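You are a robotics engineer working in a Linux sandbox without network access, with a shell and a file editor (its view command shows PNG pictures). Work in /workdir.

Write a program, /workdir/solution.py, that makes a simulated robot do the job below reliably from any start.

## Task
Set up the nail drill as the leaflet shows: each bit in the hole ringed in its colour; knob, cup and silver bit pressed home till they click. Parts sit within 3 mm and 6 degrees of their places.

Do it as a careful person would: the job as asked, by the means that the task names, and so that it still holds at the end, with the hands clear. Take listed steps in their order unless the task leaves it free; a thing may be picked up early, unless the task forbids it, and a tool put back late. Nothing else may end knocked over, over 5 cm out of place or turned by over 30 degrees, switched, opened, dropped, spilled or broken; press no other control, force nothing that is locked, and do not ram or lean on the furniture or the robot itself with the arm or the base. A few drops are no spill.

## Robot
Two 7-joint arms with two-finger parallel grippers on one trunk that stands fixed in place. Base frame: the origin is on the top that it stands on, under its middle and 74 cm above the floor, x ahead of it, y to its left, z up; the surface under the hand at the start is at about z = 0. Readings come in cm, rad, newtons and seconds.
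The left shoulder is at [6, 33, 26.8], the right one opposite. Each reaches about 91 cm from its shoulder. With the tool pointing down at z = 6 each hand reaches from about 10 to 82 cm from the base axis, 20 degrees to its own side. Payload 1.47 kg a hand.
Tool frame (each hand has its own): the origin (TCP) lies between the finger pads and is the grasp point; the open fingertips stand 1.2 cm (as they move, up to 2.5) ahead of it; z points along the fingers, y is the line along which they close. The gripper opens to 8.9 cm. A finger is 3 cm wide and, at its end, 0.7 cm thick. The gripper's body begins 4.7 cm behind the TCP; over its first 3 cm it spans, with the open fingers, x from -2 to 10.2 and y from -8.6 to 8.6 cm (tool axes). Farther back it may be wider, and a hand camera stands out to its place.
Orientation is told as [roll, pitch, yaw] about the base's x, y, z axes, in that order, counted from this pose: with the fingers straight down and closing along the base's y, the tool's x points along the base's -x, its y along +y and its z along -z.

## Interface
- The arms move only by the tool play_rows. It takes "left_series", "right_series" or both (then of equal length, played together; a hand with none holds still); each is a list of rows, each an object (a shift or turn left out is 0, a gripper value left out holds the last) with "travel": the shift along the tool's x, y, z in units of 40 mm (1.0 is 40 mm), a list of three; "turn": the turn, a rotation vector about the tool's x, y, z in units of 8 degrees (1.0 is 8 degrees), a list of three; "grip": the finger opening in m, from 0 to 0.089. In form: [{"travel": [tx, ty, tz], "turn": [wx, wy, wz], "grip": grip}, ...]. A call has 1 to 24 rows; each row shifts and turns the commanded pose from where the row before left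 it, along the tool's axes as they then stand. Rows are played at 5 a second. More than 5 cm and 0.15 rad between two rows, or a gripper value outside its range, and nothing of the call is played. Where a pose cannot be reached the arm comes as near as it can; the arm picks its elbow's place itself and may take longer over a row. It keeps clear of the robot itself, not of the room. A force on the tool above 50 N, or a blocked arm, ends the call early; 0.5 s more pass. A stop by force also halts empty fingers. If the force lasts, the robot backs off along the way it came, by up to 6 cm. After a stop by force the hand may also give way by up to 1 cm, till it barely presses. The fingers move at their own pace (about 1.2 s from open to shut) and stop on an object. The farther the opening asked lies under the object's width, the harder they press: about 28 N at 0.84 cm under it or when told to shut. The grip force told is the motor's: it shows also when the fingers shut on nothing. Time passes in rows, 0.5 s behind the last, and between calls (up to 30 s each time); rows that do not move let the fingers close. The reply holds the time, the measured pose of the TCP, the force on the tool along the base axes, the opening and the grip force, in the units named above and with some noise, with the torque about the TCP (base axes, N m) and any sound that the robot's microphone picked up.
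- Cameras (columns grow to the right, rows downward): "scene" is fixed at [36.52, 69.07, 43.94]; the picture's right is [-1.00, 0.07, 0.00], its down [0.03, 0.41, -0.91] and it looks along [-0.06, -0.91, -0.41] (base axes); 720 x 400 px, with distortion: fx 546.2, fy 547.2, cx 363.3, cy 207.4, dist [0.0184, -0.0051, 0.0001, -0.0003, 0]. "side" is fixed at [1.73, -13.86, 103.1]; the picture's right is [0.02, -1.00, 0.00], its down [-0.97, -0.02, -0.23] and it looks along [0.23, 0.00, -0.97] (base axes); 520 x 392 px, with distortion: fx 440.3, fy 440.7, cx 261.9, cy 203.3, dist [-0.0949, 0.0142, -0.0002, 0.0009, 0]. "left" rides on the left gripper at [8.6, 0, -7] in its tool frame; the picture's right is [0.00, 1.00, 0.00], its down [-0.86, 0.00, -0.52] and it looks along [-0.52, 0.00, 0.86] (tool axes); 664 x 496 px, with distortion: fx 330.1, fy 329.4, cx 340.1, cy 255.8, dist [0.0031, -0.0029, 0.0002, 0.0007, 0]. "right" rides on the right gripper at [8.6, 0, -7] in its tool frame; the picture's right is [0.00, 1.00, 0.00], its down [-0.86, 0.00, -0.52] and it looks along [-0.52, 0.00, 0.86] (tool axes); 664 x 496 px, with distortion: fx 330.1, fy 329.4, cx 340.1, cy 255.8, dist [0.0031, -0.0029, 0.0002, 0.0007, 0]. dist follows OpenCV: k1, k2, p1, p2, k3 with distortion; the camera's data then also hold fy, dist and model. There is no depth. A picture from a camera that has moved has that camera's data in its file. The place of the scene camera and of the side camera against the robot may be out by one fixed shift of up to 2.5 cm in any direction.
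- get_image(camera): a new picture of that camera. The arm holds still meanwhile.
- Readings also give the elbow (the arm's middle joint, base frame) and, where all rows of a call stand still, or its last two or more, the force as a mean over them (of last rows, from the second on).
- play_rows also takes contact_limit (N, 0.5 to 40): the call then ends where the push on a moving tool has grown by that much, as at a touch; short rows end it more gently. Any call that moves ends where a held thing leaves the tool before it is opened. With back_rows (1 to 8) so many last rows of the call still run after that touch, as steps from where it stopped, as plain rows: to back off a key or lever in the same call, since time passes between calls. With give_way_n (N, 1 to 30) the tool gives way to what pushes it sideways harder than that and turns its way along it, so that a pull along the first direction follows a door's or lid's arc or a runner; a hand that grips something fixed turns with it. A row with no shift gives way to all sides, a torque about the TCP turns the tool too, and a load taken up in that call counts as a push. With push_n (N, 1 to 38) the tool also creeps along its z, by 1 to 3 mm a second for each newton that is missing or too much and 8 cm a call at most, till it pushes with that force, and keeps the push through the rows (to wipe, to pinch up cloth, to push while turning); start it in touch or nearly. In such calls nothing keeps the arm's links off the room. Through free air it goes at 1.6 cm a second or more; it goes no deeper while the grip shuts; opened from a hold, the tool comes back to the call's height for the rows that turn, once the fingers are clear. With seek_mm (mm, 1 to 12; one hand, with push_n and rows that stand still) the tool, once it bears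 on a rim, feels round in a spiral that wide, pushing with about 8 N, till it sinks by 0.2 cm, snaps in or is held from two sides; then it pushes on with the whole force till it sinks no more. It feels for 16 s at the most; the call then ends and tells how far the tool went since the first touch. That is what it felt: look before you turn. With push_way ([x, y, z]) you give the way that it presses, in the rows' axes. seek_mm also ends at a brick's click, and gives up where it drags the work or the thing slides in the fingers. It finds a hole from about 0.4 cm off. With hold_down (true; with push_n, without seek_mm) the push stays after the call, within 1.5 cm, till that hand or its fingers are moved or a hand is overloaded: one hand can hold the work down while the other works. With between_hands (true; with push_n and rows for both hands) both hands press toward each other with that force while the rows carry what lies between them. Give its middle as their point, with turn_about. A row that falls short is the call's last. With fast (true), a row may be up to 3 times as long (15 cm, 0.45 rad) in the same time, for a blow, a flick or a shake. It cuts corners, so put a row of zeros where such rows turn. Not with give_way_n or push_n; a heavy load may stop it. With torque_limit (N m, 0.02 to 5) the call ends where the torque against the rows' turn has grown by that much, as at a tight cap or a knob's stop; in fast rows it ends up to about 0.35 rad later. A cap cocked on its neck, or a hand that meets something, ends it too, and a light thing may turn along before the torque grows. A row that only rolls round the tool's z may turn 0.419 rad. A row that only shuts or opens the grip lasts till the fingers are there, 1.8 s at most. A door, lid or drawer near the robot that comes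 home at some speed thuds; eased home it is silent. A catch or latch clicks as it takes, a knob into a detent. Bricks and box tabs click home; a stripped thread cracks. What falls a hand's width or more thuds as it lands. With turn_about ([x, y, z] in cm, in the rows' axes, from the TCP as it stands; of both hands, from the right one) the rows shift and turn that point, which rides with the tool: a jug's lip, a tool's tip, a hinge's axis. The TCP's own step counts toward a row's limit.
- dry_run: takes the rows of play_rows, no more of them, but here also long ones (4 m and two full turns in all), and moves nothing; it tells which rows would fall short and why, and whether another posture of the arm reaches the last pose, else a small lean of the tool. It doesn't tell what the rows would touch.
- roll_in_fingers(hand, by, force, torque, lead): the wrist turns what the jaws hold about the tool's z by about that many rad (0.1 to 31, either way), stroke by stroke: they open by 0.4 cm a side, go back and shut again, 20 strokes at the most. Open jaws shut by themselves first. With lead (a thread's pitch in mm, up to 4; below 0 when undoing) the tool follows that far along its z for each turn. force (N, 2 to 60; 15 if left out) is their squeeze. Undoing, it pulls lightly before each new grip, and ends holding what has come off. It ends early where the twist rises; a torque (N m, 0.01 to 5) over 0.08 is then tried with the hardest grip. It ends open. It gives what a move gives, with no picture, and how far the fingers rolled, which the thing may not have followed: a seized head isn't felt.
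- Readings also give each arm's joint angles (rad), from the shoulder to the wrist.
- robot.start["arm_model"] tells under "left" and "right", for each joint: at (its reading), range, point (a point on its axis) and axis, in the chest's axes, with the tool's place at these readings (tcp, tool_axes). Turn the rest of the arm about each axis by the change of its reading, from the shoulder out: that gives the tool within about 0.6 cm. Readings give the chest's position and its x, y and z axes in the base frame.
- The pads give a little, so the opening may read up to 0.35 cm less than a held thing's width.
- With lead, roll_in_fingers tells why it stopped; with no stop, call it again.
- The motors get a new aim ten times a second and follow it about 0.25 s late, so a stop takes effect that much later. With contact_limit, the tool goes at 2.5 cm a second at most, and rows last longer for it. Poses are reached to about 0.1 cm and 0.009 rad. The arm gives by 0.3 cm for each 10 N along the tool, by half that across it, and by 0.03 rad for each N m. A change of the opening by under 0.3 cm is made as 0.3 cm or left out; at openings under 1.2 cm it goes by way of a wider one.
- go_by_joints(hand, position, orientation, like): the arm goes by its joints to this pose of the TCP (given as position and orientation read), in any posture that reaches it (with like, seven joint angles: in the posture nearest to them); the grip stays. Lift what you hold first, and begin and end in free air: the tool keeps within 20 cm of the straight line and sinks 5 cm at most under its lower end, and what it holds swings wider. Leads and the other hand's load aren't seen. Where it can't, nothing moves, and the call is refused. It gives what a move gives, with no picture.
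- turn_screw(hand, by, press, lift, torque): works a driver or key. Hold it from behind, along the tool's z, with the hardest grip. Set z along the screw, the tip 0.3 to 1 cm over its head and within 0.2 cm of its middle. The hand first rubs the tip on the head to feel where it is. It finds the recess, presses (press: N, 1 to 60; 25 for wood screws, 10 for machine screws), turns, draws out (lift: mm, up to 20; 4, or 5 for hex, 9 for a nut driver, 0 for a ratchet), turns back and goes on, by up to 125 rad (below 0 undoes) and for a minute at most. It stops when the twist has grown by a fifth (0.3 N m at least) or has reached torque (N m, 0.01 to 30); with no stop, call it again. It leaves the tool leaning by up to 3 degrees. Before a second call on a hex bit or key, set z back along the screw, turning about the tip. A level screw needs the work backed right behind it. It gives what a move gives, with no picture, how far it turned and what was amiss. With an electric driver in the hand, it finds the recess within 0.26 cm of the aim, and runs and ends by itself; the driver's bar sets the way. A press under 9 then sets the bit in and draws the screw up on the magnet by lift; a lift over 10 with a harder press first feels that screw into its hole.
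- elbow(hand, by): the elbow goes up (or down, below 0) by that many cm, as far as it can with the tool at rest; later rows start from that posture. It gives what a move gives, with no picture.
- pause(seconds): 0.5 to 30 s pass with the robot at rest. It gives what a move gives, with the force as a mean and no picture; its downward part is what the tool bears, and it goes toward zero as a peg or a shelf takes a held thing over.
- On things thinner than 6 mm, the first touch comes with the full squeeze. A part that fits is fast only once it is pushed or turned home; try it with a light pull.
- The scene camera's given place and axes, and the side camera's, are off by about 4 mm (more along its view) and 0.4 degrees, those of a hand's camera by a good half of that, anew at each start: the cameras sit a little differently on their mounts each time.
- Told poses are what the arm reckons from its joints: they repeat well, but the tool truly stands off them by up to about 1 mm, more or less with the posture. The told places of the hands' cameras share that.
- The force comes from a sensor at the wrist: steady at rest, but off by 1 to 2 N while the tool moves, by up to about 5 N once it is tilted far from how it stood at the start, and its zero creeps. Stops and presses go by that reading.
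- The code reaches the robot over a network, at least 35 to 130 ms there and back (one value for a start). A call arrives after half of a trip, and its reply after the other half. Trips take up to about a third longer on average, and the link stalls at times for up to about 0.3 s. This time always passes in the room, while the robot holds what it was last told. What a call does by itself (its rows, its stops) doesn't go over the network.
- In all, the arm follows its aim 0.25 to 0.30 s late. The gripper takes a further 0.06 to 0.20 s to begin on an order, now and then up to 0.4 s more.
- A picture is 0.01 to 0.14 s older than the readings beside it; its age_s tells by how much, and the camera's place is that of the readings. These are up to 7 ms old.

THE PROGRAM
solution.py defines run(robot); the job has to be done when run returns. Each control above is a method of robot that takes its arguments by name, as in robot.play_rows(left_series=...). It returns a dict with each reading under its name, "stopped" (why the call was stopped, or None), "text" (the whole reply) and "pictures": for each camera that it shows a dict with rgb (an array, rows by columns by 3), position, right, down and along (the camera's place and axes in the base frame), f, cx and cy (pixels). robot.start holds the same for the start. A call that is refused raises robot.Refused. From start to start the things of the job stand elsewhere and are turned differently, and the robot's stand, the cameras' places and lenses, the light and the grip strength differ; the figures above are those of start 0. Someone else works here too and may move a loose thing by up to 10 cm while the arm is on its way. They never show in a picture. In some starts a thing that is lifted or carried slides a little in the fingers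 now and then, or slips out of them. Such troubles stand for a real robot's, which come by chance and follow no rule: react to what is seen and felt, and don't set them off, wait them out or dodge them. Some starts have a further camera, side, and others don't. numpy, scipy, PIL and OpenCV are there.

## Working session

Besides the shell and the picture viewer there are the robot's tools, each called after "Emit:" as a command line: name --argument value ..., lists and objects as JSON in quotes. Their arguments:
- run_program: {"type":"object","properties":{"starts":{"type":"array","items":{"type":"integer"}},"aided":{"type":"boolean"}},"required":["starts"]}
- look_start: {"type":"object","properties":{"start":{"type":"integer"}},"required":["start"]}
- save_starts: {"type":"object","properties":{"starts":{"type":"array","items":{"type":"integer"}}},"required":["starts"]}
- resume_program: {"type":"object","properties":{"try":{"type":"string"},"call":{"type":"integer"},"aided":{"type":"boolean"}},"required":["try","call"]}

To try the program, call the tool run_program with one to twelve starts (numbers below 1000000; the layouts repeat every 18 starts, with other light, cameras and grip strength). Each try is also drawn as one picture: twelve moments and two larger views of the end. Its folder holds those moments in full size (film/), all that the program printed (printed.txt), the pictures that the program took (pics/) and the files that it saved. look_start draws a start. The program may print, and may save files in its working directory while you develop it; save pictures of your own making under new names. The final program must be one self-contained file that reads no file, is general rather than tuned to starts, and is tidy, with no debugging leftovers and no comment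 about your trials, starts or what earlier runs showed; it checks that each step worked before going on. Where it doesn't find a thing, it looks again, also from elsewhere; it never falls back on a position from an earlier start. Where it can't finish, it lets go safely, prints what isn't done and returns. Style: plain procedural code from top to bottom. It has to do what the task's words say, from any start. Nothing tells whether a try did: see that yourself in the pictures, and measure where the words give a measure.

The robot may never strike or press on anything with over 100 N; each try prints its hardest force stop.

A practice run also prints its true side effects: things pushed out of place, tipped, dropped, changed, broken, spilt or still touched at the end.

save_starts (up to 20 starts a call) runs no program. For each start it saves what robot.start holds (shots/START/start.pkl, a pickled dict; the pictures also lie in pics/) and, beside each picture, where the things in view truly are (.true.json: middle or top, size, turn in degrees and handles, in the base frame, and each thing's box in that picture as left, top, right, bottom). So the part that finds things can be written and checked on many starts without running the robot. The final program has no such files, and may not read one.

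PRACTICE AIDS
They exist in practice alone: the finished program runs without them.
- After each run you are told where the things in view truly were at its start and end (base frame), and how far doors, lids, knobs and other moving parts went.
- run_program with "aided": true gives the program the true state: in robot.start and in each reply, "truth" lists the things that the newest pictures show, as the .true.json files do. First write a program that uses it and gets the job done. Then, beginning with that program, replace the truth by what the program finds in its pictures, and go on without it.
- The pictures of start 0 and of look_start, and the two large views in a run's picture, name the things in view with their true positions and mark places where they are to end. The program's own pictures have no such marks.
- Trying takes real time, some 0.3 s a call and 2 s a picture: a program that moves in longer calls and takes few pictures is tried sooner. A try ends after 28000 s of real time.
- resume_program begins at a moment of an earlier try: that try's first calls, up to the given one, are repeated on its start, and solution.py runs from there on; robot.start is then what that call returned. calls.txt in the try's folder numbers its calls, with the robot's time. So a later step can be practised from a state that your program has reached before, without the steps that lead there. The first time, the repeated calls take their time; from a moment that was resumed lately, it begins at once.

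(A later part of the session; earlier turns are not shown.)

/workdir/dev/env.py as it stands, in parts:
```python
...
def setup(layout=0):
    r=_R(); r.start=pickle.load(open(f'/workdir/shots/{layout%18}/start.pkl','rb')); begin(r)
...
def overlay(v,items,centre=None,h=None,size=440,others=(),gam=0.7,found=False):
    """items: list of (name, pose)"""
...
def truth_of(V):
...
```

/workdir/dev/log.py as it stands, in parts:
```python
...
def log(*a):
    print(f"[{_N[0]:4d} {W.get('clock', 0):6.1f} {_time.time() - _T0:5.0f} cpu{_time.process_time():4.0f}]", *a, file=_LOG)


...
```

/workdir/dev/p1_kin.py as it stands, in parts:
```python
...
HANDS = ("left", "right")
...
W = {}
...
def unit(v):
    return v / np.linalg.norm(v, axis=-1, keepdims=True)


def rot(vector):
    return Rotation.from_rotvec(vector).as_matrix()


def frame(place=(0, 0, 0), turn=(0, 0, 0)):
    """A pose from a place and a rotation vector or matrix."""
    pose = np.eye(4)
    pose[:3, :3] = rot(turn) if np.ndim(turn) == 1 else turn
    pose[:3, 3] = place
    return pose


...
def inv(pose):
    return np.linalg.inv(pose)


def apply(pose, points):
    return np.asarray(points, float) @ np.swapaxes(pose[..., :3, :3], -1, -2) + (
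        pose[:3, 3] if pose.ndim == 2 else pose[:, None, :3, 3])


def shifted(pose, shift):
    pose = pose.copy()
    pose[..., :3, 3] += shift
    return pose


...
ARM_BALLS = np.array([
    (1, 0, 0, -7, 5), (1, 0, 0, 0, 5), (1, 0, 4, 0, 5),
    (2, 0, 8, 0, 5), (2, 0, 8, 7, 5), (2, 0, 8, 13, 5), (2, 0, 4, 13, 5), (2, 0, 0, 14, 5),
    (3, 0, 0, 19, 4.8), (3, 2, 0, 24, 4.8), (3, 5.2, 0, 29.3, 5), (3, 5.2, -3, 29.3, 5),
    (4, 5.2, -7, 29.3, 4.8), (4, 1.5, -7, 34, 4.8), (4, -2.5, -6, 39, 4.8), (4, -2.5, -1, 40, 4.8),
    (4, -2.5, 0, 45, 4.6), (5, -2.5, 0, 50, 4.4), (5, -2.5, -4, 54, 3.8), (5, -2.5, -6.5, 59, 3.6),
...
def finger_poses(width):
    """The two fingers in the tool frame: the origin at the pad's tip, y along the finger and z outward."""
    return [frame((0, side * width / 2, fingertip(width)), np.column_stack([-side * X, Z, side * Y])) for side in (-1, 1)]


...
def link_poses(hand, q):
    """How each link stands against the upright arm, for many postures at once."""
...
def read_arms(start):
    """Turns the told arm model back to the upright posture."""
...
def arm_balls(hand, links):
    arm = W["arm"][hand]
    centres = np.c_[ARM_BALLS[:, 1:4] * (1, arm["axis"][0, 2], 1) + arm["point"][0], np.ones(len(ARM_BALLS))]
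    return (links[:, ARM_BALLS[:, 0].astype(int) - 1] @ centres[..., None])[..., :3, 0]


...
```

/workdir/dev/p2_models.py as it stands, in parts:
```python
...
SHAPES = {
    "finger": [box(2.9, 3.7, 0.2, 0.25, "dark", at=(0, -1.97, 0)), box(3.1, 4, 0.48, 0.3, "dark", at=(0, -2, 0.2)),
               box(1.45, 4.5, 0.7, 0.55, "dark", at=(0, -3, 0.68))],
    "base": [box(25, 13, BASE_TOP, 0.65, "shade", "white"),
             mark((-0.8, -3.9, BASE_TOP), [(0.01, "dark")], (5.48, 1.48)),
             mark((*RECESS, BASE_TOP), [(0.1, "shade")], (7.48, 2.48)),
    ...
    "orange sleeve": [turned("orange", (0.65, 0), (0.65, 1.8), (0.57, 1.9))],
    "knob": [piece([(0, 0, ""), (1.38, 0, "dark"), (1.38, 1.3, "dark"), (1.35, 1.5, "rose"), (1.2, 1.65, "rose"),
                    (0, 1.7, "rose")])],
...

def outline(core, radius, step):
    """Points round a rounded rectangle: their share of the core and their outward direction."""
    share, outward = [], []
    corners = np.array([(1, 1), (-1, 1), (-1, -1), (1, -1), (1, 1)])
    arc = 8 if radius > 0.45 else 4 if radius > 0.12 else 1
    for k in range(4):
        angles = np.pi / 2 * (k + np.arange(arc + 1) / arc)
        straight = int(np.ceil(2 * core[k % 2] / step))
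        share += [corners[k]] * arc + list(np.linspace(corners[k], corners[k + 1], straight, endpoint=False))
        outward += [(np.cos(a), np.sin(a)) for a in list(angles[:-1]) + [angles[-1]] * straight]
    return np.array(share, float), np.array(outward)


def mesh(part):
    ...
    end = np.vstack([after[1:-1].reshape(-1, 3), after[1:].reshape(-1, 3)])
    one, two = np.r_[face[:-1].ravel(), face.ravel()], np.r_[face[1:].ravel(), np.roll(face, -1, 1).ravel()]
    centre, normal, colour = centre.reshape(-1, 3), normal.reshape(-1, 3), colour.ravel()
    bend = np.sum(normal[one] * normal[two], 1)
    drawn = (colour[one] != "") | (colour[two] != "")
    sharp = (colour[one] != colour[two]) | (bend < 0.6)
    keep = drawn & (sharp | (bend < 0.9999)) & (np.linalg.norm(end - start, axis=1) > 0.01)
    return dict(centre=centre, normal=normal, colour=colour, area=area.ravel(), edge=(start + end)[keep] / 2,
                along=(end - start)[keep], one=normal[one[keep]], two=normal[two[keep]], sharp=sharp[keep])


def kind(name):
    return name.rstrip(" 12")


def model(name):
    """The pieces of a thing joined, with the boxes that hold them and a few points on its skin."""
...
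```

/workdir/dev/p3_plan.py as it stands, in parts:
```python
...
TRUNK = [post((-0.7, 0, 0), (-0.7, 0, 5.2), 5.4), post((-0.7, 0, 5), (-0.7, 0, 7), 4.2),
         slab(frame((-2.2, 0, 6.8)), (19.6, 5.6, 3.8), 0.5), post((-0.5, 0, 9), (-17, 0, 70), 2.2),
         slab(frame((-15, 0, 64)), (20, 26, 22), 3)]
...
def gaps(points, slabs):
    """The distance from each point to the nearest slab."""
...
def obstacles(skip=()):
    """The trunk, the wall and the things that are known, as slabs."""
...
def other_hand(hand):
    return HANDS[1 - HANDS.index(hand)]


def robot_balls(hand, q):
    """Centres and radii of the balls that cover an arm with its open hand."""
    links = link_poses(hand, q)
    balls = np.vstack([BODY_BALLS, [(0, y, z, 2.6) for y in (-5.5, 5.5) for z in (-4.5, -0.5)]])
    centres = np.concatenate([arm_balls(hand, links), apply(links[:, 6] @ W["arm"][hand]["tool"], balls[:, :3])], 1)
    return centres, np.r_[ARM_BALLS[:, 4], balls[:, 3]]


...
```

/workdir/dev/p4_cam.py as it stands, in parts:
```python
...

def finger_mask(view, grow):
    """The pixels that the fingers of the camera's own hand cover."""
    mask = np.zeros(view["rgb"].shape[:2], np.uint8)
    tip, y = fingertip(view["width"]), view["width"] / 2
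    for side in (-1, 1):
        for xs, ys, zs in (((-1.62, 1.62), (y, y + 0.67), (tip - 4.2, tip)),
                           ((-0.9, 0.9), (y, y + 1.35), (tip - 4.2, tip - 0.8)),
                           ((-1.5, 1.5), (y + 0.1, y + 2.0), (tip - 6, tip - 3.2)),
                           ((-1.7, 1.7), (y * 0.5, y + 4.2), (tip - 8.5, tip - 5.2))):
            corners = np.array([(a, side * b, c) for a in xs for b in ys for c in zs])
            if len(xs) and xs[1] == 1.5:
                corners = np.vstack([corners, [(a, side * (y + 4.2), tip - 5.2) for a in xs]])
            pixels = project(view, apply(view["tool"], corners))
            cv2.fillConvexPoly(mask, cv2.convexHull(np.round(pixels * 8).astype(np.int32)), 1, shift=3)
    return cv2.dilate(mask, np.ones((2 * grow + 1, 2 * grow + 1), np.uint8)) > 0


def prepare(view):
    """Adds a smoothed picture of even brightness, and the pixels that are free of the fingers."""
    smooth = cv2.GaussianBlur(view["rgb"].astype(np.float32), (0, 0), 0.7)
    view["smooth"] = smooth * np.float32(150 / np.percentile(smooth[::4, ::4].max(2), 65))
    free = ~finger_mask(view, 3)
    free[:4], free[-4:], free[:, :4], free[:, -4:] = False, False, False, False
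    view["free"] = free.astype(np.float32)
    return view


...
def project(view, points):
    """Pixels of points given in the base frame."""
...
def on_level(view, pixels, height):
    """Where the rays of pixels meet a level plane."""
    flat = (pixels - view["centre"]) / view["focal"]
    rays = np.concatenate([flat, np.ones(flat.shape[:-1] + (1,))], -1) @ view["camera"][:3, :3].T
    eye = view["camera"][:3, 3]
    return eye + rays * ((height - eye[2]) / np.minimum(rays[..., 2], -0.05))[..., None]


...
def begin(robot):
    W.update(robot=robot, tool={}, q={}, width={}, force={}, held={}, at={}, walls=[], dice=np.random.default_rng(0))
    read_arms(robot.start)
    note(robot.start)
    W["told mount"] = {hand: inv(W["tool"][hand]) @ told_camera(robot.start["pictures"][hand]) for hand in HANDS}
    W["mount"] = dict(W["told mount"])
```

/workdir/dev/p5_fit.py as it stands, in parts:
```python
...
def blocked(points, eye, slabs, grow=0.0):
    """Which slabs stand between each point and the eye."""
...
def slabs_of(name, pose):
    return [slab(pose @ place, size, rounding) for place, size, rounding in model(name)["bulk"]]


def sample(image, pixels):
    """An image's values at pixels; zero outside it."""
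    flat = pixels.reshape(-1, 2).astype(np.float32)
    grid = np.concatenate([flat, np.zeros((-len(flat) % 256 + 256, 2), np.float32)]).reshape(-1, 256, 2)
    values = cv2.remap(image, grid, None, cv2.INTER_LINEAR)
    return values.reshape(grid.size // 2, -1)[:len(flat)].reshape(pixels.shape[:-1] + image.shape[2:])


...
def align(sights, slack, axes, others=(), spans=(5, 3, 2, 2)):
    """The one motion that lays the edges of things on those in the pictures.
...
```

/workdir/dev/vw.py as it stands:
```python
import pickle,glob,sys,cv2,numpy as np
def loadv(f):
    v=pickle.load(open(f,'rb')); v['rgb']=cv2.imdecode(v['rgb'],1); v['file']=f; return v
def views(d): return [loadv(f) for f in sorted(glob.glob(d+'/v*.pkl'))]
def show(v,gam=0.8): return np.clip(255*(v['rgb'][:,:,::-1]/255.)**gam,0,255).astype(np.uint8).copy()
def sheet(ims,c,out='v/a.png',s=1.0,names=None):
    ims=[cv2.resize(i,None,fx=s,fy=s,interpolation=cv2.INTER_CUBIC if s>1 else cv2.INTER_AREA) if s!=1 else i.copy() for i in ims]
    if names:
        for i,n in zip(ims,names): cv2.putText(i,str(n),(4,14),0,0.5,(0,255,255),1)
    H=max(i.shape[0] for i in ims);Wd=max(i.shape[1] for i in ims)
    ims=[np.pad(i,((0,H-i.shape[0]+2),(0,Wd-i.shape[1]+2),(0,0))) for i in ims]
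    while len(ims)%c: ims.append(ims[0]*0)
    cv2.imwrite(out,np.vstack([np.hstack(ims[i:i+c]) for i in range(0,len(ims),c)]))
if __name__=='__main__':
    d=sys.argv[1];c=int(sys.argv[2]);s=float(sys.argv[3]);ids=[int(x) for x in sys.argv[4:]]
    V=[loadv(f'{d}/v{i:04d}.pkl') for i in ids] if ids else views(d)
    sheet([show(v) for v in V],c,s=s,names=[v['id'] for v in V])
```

View /workdir/v/a.png

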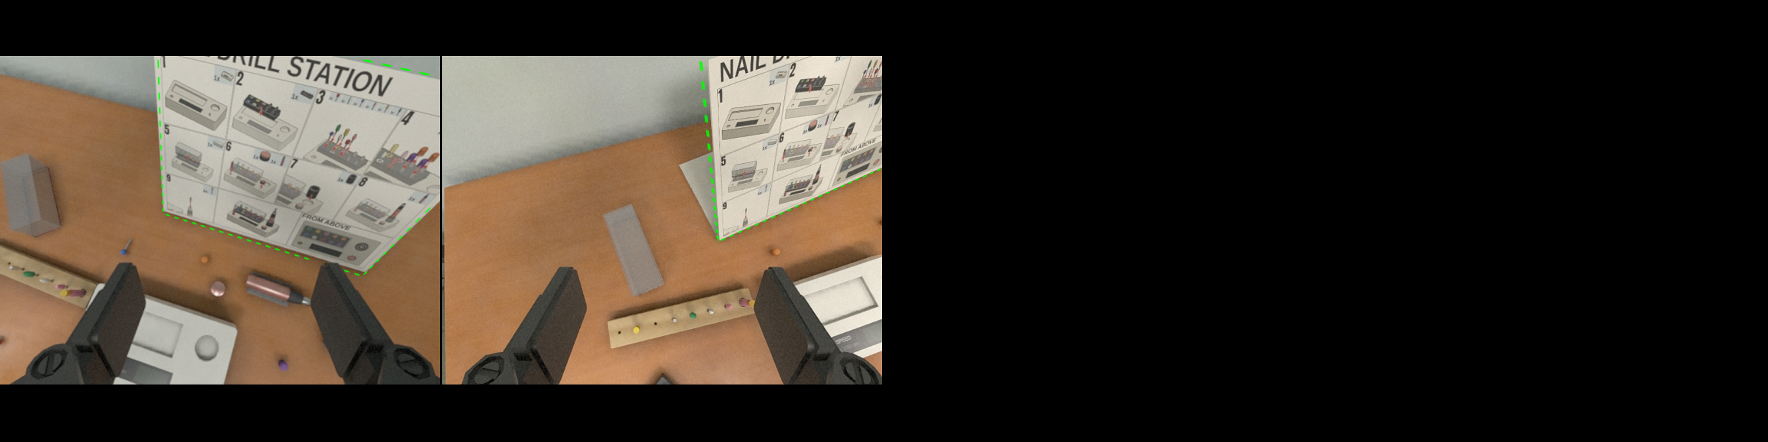

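```bash
cd /workdir; cat > dev/p6_find.py <<'E'


# ---------------------------------------------------------------- finding by colour

# Each colour against the table's, as logarithms: brightness, red over green, blue over green; then their spreads.
COLOURS = {
    "white": (0.65, -0.43, 0.44, 0.22, 0.07, 0.08), "shade": (0.25, -0.33, 0.37, 0.35, 0.11, 0.11),
    "dark": (-0.65, -0.4, 0.48, 0.33, 0.17, 0.12), "hole": (-1.0, -0.35, 0.45, 0.5, 0.25, 0.25),
    "grey": (-0.1, -0.44, 0.5, 0.3, 0.08, 0.07), "clear": (0.15, -0.36, 0.46, 0.16, 0.08, 0.06),
    "steel": (0.2, -0.35, 0.4, 0.35, 0.11, 0.12), "rose": (0.2, -0.13, 0.41, 0.35, 0.08, 0.08),
    "wood": (0.22, -0.25, 0.13, 0.25, 0.05, 0.07), "brass": (0.0, -0.22, -0.42, 0.3, 0.08, 0.17),
    "blue": (-0.1, -0.78, 1.0, 0.35, 0.2, 0.17), "green": (-0.3, -1.15, 0.02, 0.35, 0.25, 0.12),
    "red": (-0.25, 0.55, 0.37, 0.35, 0.17, 0.13), "purple": (-0.1, -0.05, 1.05, 0.35, 0.12, 0.2),
    "yellow": (0.2, -0.3, -0.6, 0.3, 0.08, 0.22), "pink": (0.15, 0.04, 0.57, 0.35, 0.11, 0.1),
    "orange": (-0.1, 0.15, -0.16, 0.33, 0.06, 0.08), "knurl": (-1.0, -0.15, 0.3, 0.35, 0.2, 0.2)}


def shades(view):
    """The picture as brightness and two tints, counted from the table's colour."""
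    if "shades" not in view:
        logs = np.log(cv2.GaussianBlur(view["rgb"].astype(np.float32), (0, 0), 0.7) + 3)
        few = logs[::4, ::4].reshape(-1, 3)
        red, blue = few[:, 0] - few[:, 1], few[:, 1] - few[:, 2]
        table = few[(red > 0.25) & (red < 0.8) & (blue > 0.3) & (blue < 0.9) & (few[:, 0] > 3.8)]
        if len(table) > 0.04 * len(few):
            depth = table[:, 0] - table[:, 2]
            low, high = np.percentile(depth, (40, 90))
            W["table colour"][view["hand"]] = np.median(table[(depth >= low) & (depth <= high)], 0)
        logs -= W["table colour"].get(view["hand"], np.log(np.float32([126, 80, 46])))
        view["shades"] = np.dstack([logs.mean(2), logs[..., 0] - logs[..., 1], logs[..., 2] - logs[..., 1]])
    return view["shades"]


def likeness(view, colour):
    """How much each pixel looks like a colour, from 0 to 1."""
    if colour not in view:
        bright, red, blue = np.moveaxis(shades(view), 2, 0)
        if colour == "table":
            sheen = np.clip((blue - red) / 0.62, 0, 1)
            off = ((red + 0.28 * sheen) / 0.04) ** 2 + ((blue - 0.34 * sheen) / 0.05) ** 2
            off += ((bright - 0.4 * sheen) / np.where(bright < 0, np.float32(0.45), np.float32(0.2))) ** 2
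            view["off table"] = off + 5 * sheen ** 2
            view[colour] = 1 / (1 + (off / 16) ** 2)
        else:
            likeness(view, "table")
            mean, spread = np.split(np.float32(COLOURS[colour]), 2)
            off = sum(((plane - m) / s) ** 2 for plane, m, s in zip((bright, red, blue), mean, spread))
            view[colour] = 1 / (1 + (off / 8) ** 2) / (1 + np.exp(np.clip((off - view["off table"]) / 3, -20, 20)))
    return view[colour]


def cover(view, slabs, balls=None, grow=0.0):
    """The pixels in which slabs or balls show."""
    height, width = view["free"].shape
    pixels = np.dstack(np.meshgrid(np.arange(1.5, width, 4), np.arange(1.5, height, 4))).reshape(-1, 2)
    eye, points = view["camera"][:3, 3], on_level(view, pixels, -0.5)
    hit = blocked(points, eye, slabs, grow).any(1)
    if balls is not None:
        towards = unit(points - eye) @ (balls[0] - eye).T
        hit |= ((towards > 0) & (np.sum((balls[0] - eye) ** 2, 1) - towards ** 2 < balls[1] ** 2)).any(1)
    return cv2.resize(hit.reshape(height // 4, -1).astype(np.float32), (width, height)) > 0.25


def open_pixels(view, skip=()):
    """The pixels in which neither the robot nor a known thing shows."""
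    if "robot" not in view:
        own, other = view["hand"], other_hand(view["hand"])
        centres, radii = robot_balls(other, view["q"][other])
        centres = np.vstack([centres[0], arm_balls(own, link_poses(own, view["q"][own]))[0, :17]])
        view["robot"] = cover(view, TRUNK, (centres, np.r_[radii, ARM_BALLS[:17, 4]] + 0.5), 0.2)
        view["covers"] = {}
    taken = view["robot"] | (view["free"] < 1)
    for name, pose in W["at"].items():
        if name not in skip:
            if view["covers"].get(name, (None,))[0] is not pose:
                view["covers"][name] = pose, cover(view, slabs_of(name, pose), grow=0.05)
            taken = taken | view["covers"][name][1]
    return (~taken).astype(np.float32)


def probes(name):
    """A few points of a thing's faces and edges, spread evenly over each colour."""
    shape = model(name)
    if "probes" not in shape:
        dice, faces = np.random.default_rng(0), []
        colours = [colour for colour in sorted(set(shape["colour"])) if colour in COLOURS]
        share = np.array([shape["area"][shape["colour"] == colour].sum() for colour in colours]) ** 0.6
        for colour, count in zip(colours, (150 * share / share.sum() + 1).astype(int)):
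            running = np.cumsum(shape["area"] * (shape["colour"] == colour))
            faces += list(np.searchsorted(running, (np.arange(count) + dice.random(count)) / count * running[-1]))
        bend = np.linalg.norm(shape["one"] - shape["two"], axis=1)
        running = np.cumsum(np.linalg.norm(shape["along"], axis=1) * bend * shape["outer"])
        edges = np.searchsorted(running, (np.arange(110) + dice.random(110)) / 110 * running[-1])
        shape["probes"] = np.array(faces), edges
    return shape["probes"]


def agreement(view, name, poses, usable):
    """How well a thing at each pose explains the colours in and around it, and how much of it is in sight."""
    shape, (faces, edges) = model(name), probes(name)
    eye = apply(inv(poses), view["camera"][None, :3, 3])
    facing = np.clip(np.sum(unit(eye - shape["centre"][faces]) * shape["normal"][faces], 2), 0, 0.8) ** 1.5
    pixels = project(view, apply(poses, shape["centre"][faces]))
    weight, inside = facing * sample(usable, pixels), np.zeros(facing.shape)
    for colour in set(shape["colour"][faces]):
        these = shape["colour"][faces] == colour
        inside[:, these] = sample(likeness(view, colour), pixels[:, these])
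    sight = unit(eye - shape["edge"][edges])
    one, two = (np.sum(sight * shape[side][edges], 2, keepdims=True) for side in ("one", "two"))
    outward = shape["one"][edges] * np.abs(two) + shape["two"][edges] * np.abs(one) + 1e-6
    outward = unit(outward - sight * np.sum(outward * sight, 2, keepdims=True))
    gap = 0.04 * shape["reach"] ** 0.5 + 2.5 * np.linalg.norm(eye, axis=2, keepdims=True) / view["focal"][0]
    pixels = project(view, apply(poses, shape["edge"][edges] + gap * outward))
    rim = ((one * two)[..., 0] < 0.02) * sample(usable, pixels)
    outside = 0.6 * (1 - sample(likeness(view, KEYS[kind(name)]), pixels)) + 0.4 * sample(likeness(view, "table"), pixels)
    inside = np.sum(weight * inside, 1) / (weight.sum(1) + 0.05 * facing.sum(1))
    outside = (np.sum(rim * outside, 1) + 1) / (rim.sum(1) + 2)
    return inside * outside ** 1.5, weight.sum(1) / facing.sum(1)


def resting_poses(name):
    """The ways in which a thing can lie on a level top."""
    shape, poses = model(name), []
    for tilt, lift in RESTS[kind(name)]:
        pose = frame(turn=X * np.radians(tilt))
        middle, lowest = apply(pose, shape["middle"]), apply(pose, shape["edge"])[:, 2].min()
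        poses.append(shifted(pose, (-middle[0], -middle[1], lift - lowest)))
    return poses


def spin(poses, centres, angles):
    """Poses turned about upright axes through the centres."""
    turn = np.tile(np.eye(4), (len(angles), 1, 1))
    turn[:, :3, :3] = rot(angles[:, None] * Z)
    return shifted(turn @ shifted(poses, -centres), centres)


def best_pose_at(view, name, rest, seed, usable):
    """A random search for the pose that best explains the picture around a pixel of the thing's key colour."""
    shape, dice = model(name), W["dice"]
    faces = probes(name)[0]
    keyed = apply(rest, shape["centre"][faces[shape["colour"][faces] == KEYS[kind(name)]]])
    count = int(np.clip(60 * shape["reach"], 100, 700))
    anchors = keyed[dice.integers(len(keyed), size=count)]
    places = on_level(view, np.tile(seed, (count, 1)), anchors[:, 2])
    poses = shifted(spin(np.tile(rest, (count, 1, 1)), anchors, dice.uniform(0, 2 * np.pi, count)), places - anchors)
    shift, turn = 0.25 * shape["reach"] ** 0.7, 0.25
    for _ in range(6):
        score, seen = agreement(view, name, poses, usable)
        best = np.argsort(-score * np.minimum(seen + 0.4, 1))[:12]
        poses = poses[np.r_[best, best[dice.integers(1 + dice.integers(12, size=120))]]]
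        noise = dice.normal(0, 1, (len(poses), 3)) * (np.arange(len(poses)) >= 12)[:, None]
        poses = shifted(spin(poses, apply(poses, [shape["middle"]])[:, 0], noise[:, 2] * turn), noise * (shift, shift, 0))
        shift, turn = 0.62 * shift, 0.62 * turn
    return poses[0], score[best[0]]


def scale_at(view, point):
    """Pixels to the centimetre at a point."""
    return view["focal"][0] / max(3.0, (point - view["camera"][:3, 3]) @ view["camera"][:3, 2])


def judge(views, name, pose, skip):
    """How well a pose agrees with all the pictures that show it, and how well they show it."""
    scores, weights = [], []
    for view in views:
        middle = apply(pose, model(name)["middle"])
        if np.abs((project(view, middle) - view["centre"]) / view["centre"]).max() < 1.3:
            score, seen = agreement(view, name, pose[None], open_pixels(view, skip))
            scores.append(score[0])
            weights.append(seen[0] ** 3 * scale_at(view, middle) ** 2 / 60)
    return np.dot(scores, weights) / (sum(weights) + 0.03), sum(weights)


def search(views, name, near=None, radius=np.inf, rests=None, level=0.0):
    """The best pose of a thing that rests on the table, looked for in the last view and judged in all; or None."""
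    view, shape, skip = views[-1], model(name), (name,) + BENEATH.get(kind(name), ())
    usable = open_pixels(view, skip)
    strength = likeness(view, KEYS[kind(name)]) * usable
    ground = on_level(view, np.dstack(np.meshgrid(*[np.arange(0.0, n, 2) for n in usable.shape[::-1]])), level + 1)
    size = np.ptp(shape["centre"][shape["colour"] == KEYS[kind(name)]], axis=0).min().clip(0.8, 6)
    scale = scale_at(view, ground[len(ground) // 2, ground.shape[1] // 2] if near is None else near)
    strength = cv2.GaussianBlur(strength[::2, ::2], (0, 0), 0.1 * size * scale) * on_table(ground)
    if near is not None:
        strength *= np.linalg.norm(ground[..., :2] - near[:2], axis=2) < radius + shape["reach"]
    found, others = [], obstacles(skip)
    for _ in range(5):
        row, column = np.unravel_index(strength.argmax(), strength.shape)
        if strength[row, column] < 0.3:
            break
        strength *= np.linalg.norm(ground - ground[row, column], axis=2) > 0.5 + 0.7 * shape["reach"]
        for rest in resting_poses(name)[:rests]:
            pose, score = best_pose_at(view, name, shifted(rest, Z * level), 2.0 * np.array([column, row]), usable)
            if score > 0.25:
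                pose, borne, _ = fit([view], name, pose, ON_TOP, others=others, spans=(4, 3, 2))
                score, shown = judge(views, name, pose, skip)
                found.append((score * (0.4 + 0.6 * borne), shown, pose))
    W["found"] = found
    found = [one for one in found if one[0] > 0.33 and one[1] > 0.15]
    return max(found, key=lambda one: one[0] * min(1, one[1] + 0.5)) if found else None


def on_table(points):
    """Whether points lie within the arms' reach and on this side of the wall."""
    near = np.linalg.norm(np.abs(points[..., :2]) - (6, 33), axis=-1) < 100
    return near & (gaps(points, W["walls"]) > 0) if W["walls"] else near
E
python - <<'E'
s=open('/workdir/dev/p2_models.py').read()
s=s.replace('''

def outline(''','''
# The colour by which each thing is looked for.
KEYS = {"base": "white", "leaflet": "white", "rack": "wood", "rest": "grey", "block": "dark", "hood": "clear",
        "silver bit": "steel", "brush": "pink", "knob": "rose", "cup": "dark", "handpiece": "rose"}
KEYS.update({name: name.split()[0] for name in SHAPES if name not in KEYS})
# The ways in which each thing can rest: its tilt in degrees, and its height over the top.
RESTS = {name: [(0, 0)] for name in SHAPES}
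RESTS.update({name: [(84, 0)] for name in SHAPES if name.endswith("bit")})
RESTS.update({"red bit": [(90, 0), (81, 0)], "blue bit": [(82.5, 0)], "brush": [(90, 0)], "cup": [(90, 0), (0, 0)],
              "handpiece": [(90, 0.6), (90, 0)], "purple sleeve": [(0, 0), (90, 0)], "orange sleeve": [(0, 0), (90, 0)]})
BENEATH = {"handpiece": ("rest",)}
# How far a thing on a level top may be off its first estimate: three shifts and three turns.
ON_TOP = (1, 1, 0.03, 0.003, 0.003, 0.3)


def outline(''',1)
s=s.replace('''sharp=sharp[keep])''','''sharp=sharp[keep],
                outer=np.full(keep.sum(), part["solid"]))''')
s=s.replace('(1.38, 0, "dark"), (1.38, 1.3, "dark")','(1.38, 0, "knurl"), (1.38, 1.3, "knurl")')
open('/workdir/dev/p2_models.py','w').write(s)
s=open('/workdir/dev/p4_cam.py').read()
s=s.replace('''    read_arms(robot.start)''','''    W["table colour"] = {}
    read_arms(robot.start)''')
a=s.index('def finger_mask');b=s.index('def prepare')
s=s[:a]+'''def finger_mask(view, grow):
    """The pixels that the fingers of the camera's own hand cover."""
    mask = np.zeros(view["rgb"].shape[:2], np.uint8)
    shape = model("finger")
    knuckle = [(x, y, z) for x in (-1.5, 1.5) for y, z in ((-4.1, 0.3), (-4.1, 1.7), (-7, 0.2), (-7, 4.4), (-5.6, 3.2))]
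    for pose in finger_poses(view["width"]):
        for points in [shape["edge"][shape["owner"] == i] for i in range(3)] + [knuckle]:
            pixels = project(view, apply(view["tool"] @ pose, points))
            cv2.fillConvexPoly(mask, cv2.convexHull(np.round(pixels * 8).astype(np.int32)), 1, shift=3)
    mask[440:] = 1
    return cv2.dilate(mask, np.ones((2 * grow + 1, 2 * grow + 1), np.uint8)) > 0


'''+s[b:]
open('/workdir/dev/p4_cam.py','w').write(s)
E
cat > dev/t6.py <<'E'
from env import *
def calib(V):
    for h in HANDS:
        vs=[v for v in V if v['hand']==h]; vs=[vs[0]]+vs[-2:]
        S=[]
        for v in vs:
            prepare(v);u=dict(v,tool=np.eye(4),camera=inv(v['tool'])@v['camera']);u['free']=np.ones_like(v['free']);u['free'][410:]=0
            S+=[(u,'finger',p) for p in finger_poses(v['width'])]
        m,b,t=align(S,(.25,.25,.3,.004,.004,.004),u['camera'],spans=(14,10,6,4,3,2))
        for v in V:
            if v['hand']==h: v['camera']=v['tool']@inv(m)@u['camera']
ORDER=['base','leaflet','rack','block','handpiece','hood','cup','knob','purple sleeve 1','purple sleeve 2','orange sleeve 1','orange sleeve 2','red bit','blue bit']
if __name__=='__main__':
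  ims=[];names=[]
  for d in sorted(glob.glob('runs/00[78]*'))[int(sys.argv[1]):int(sys.argv[2])]:
    setup(int(d.split('start')[1]))
    V=views(d);T=truth_of(V);calib(V);V=[prepare(v) for v in V if v['width']>8]
    t=time.time();best={}
    for i in range(len(V)):
        for n in ORDER:
            if n in W['at']: continue
            r=search(V[:i+1],n,rests=1)
            if r: W['at'][n]=r[2];best[n]=(r[0],i)
            elif n=='base': break
    out=[]
    for n in ORDER:
        if n not in W['at']: out.append(n+' MISSING');continue
        p=W['at'][n];c=[q for m,q in T.items() if kind(m)==kind(n)]
        e=min([np.linalg.norm(apply(p,model(n)['middle'])-apply(q,model(n)['middle'])) for q in c]) if c else -1
        out.append(f"{n[:4]} {best[n][0]:.2f}"+(f" ERR{e:.1f}" if e>0.6 else ''))
        if e>0.6 or (e<0 and len(ims)<12): ims.append(overlay(V[best[n][1]],[(n,p)],size=300));names.append(d[-2:]+n)
    print(d[-2:],f'{time.time()-t:.0f}s',', '.join(out))
  if ims: sheet(ims[:24],6,names=names)
E
python dev/t6.py 0 4
```

```text
t0 19s base 0.75, leaf 0.36, rack 0.42, bloc 0.43, hand 0.56, hood 0.70, cup 0.79, knob 0.55, purp 0.67, purp 0.69, oran 0.51, oran 0.43, red  0.45, blue 0.54
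12 17s base 0.42, leaf 0.34, rack 0.51, bloc 0.45, hand 0.52, hood 0.55, cup 0.69, knob 0.75, purp 0.74, purp 0.39 ERR48.4, oran 0.36 ERR0.7, orange sleeve 2 MISSING, red  0.64, blue 0.53
19 16s base 0.74, leaf 0.40, rack 0.64, bloc 0.35, hand 0.47, hood 0.76, cup 0.77, knob 0.65 ERR0.8, purp 0.78, purp 0.72, oran 0.61, oran 0.70, red  0.66, blue 0.59
20 15s base 0.78, leaf 0.39, rack 0.52, bloc 0.42, hand 0.52, hood 0.81, cup 0.68, knob 0.81, purp 0.73, purp 0.72, oran 0.60, oran 0.42, red  0.57, blue 0.56
```

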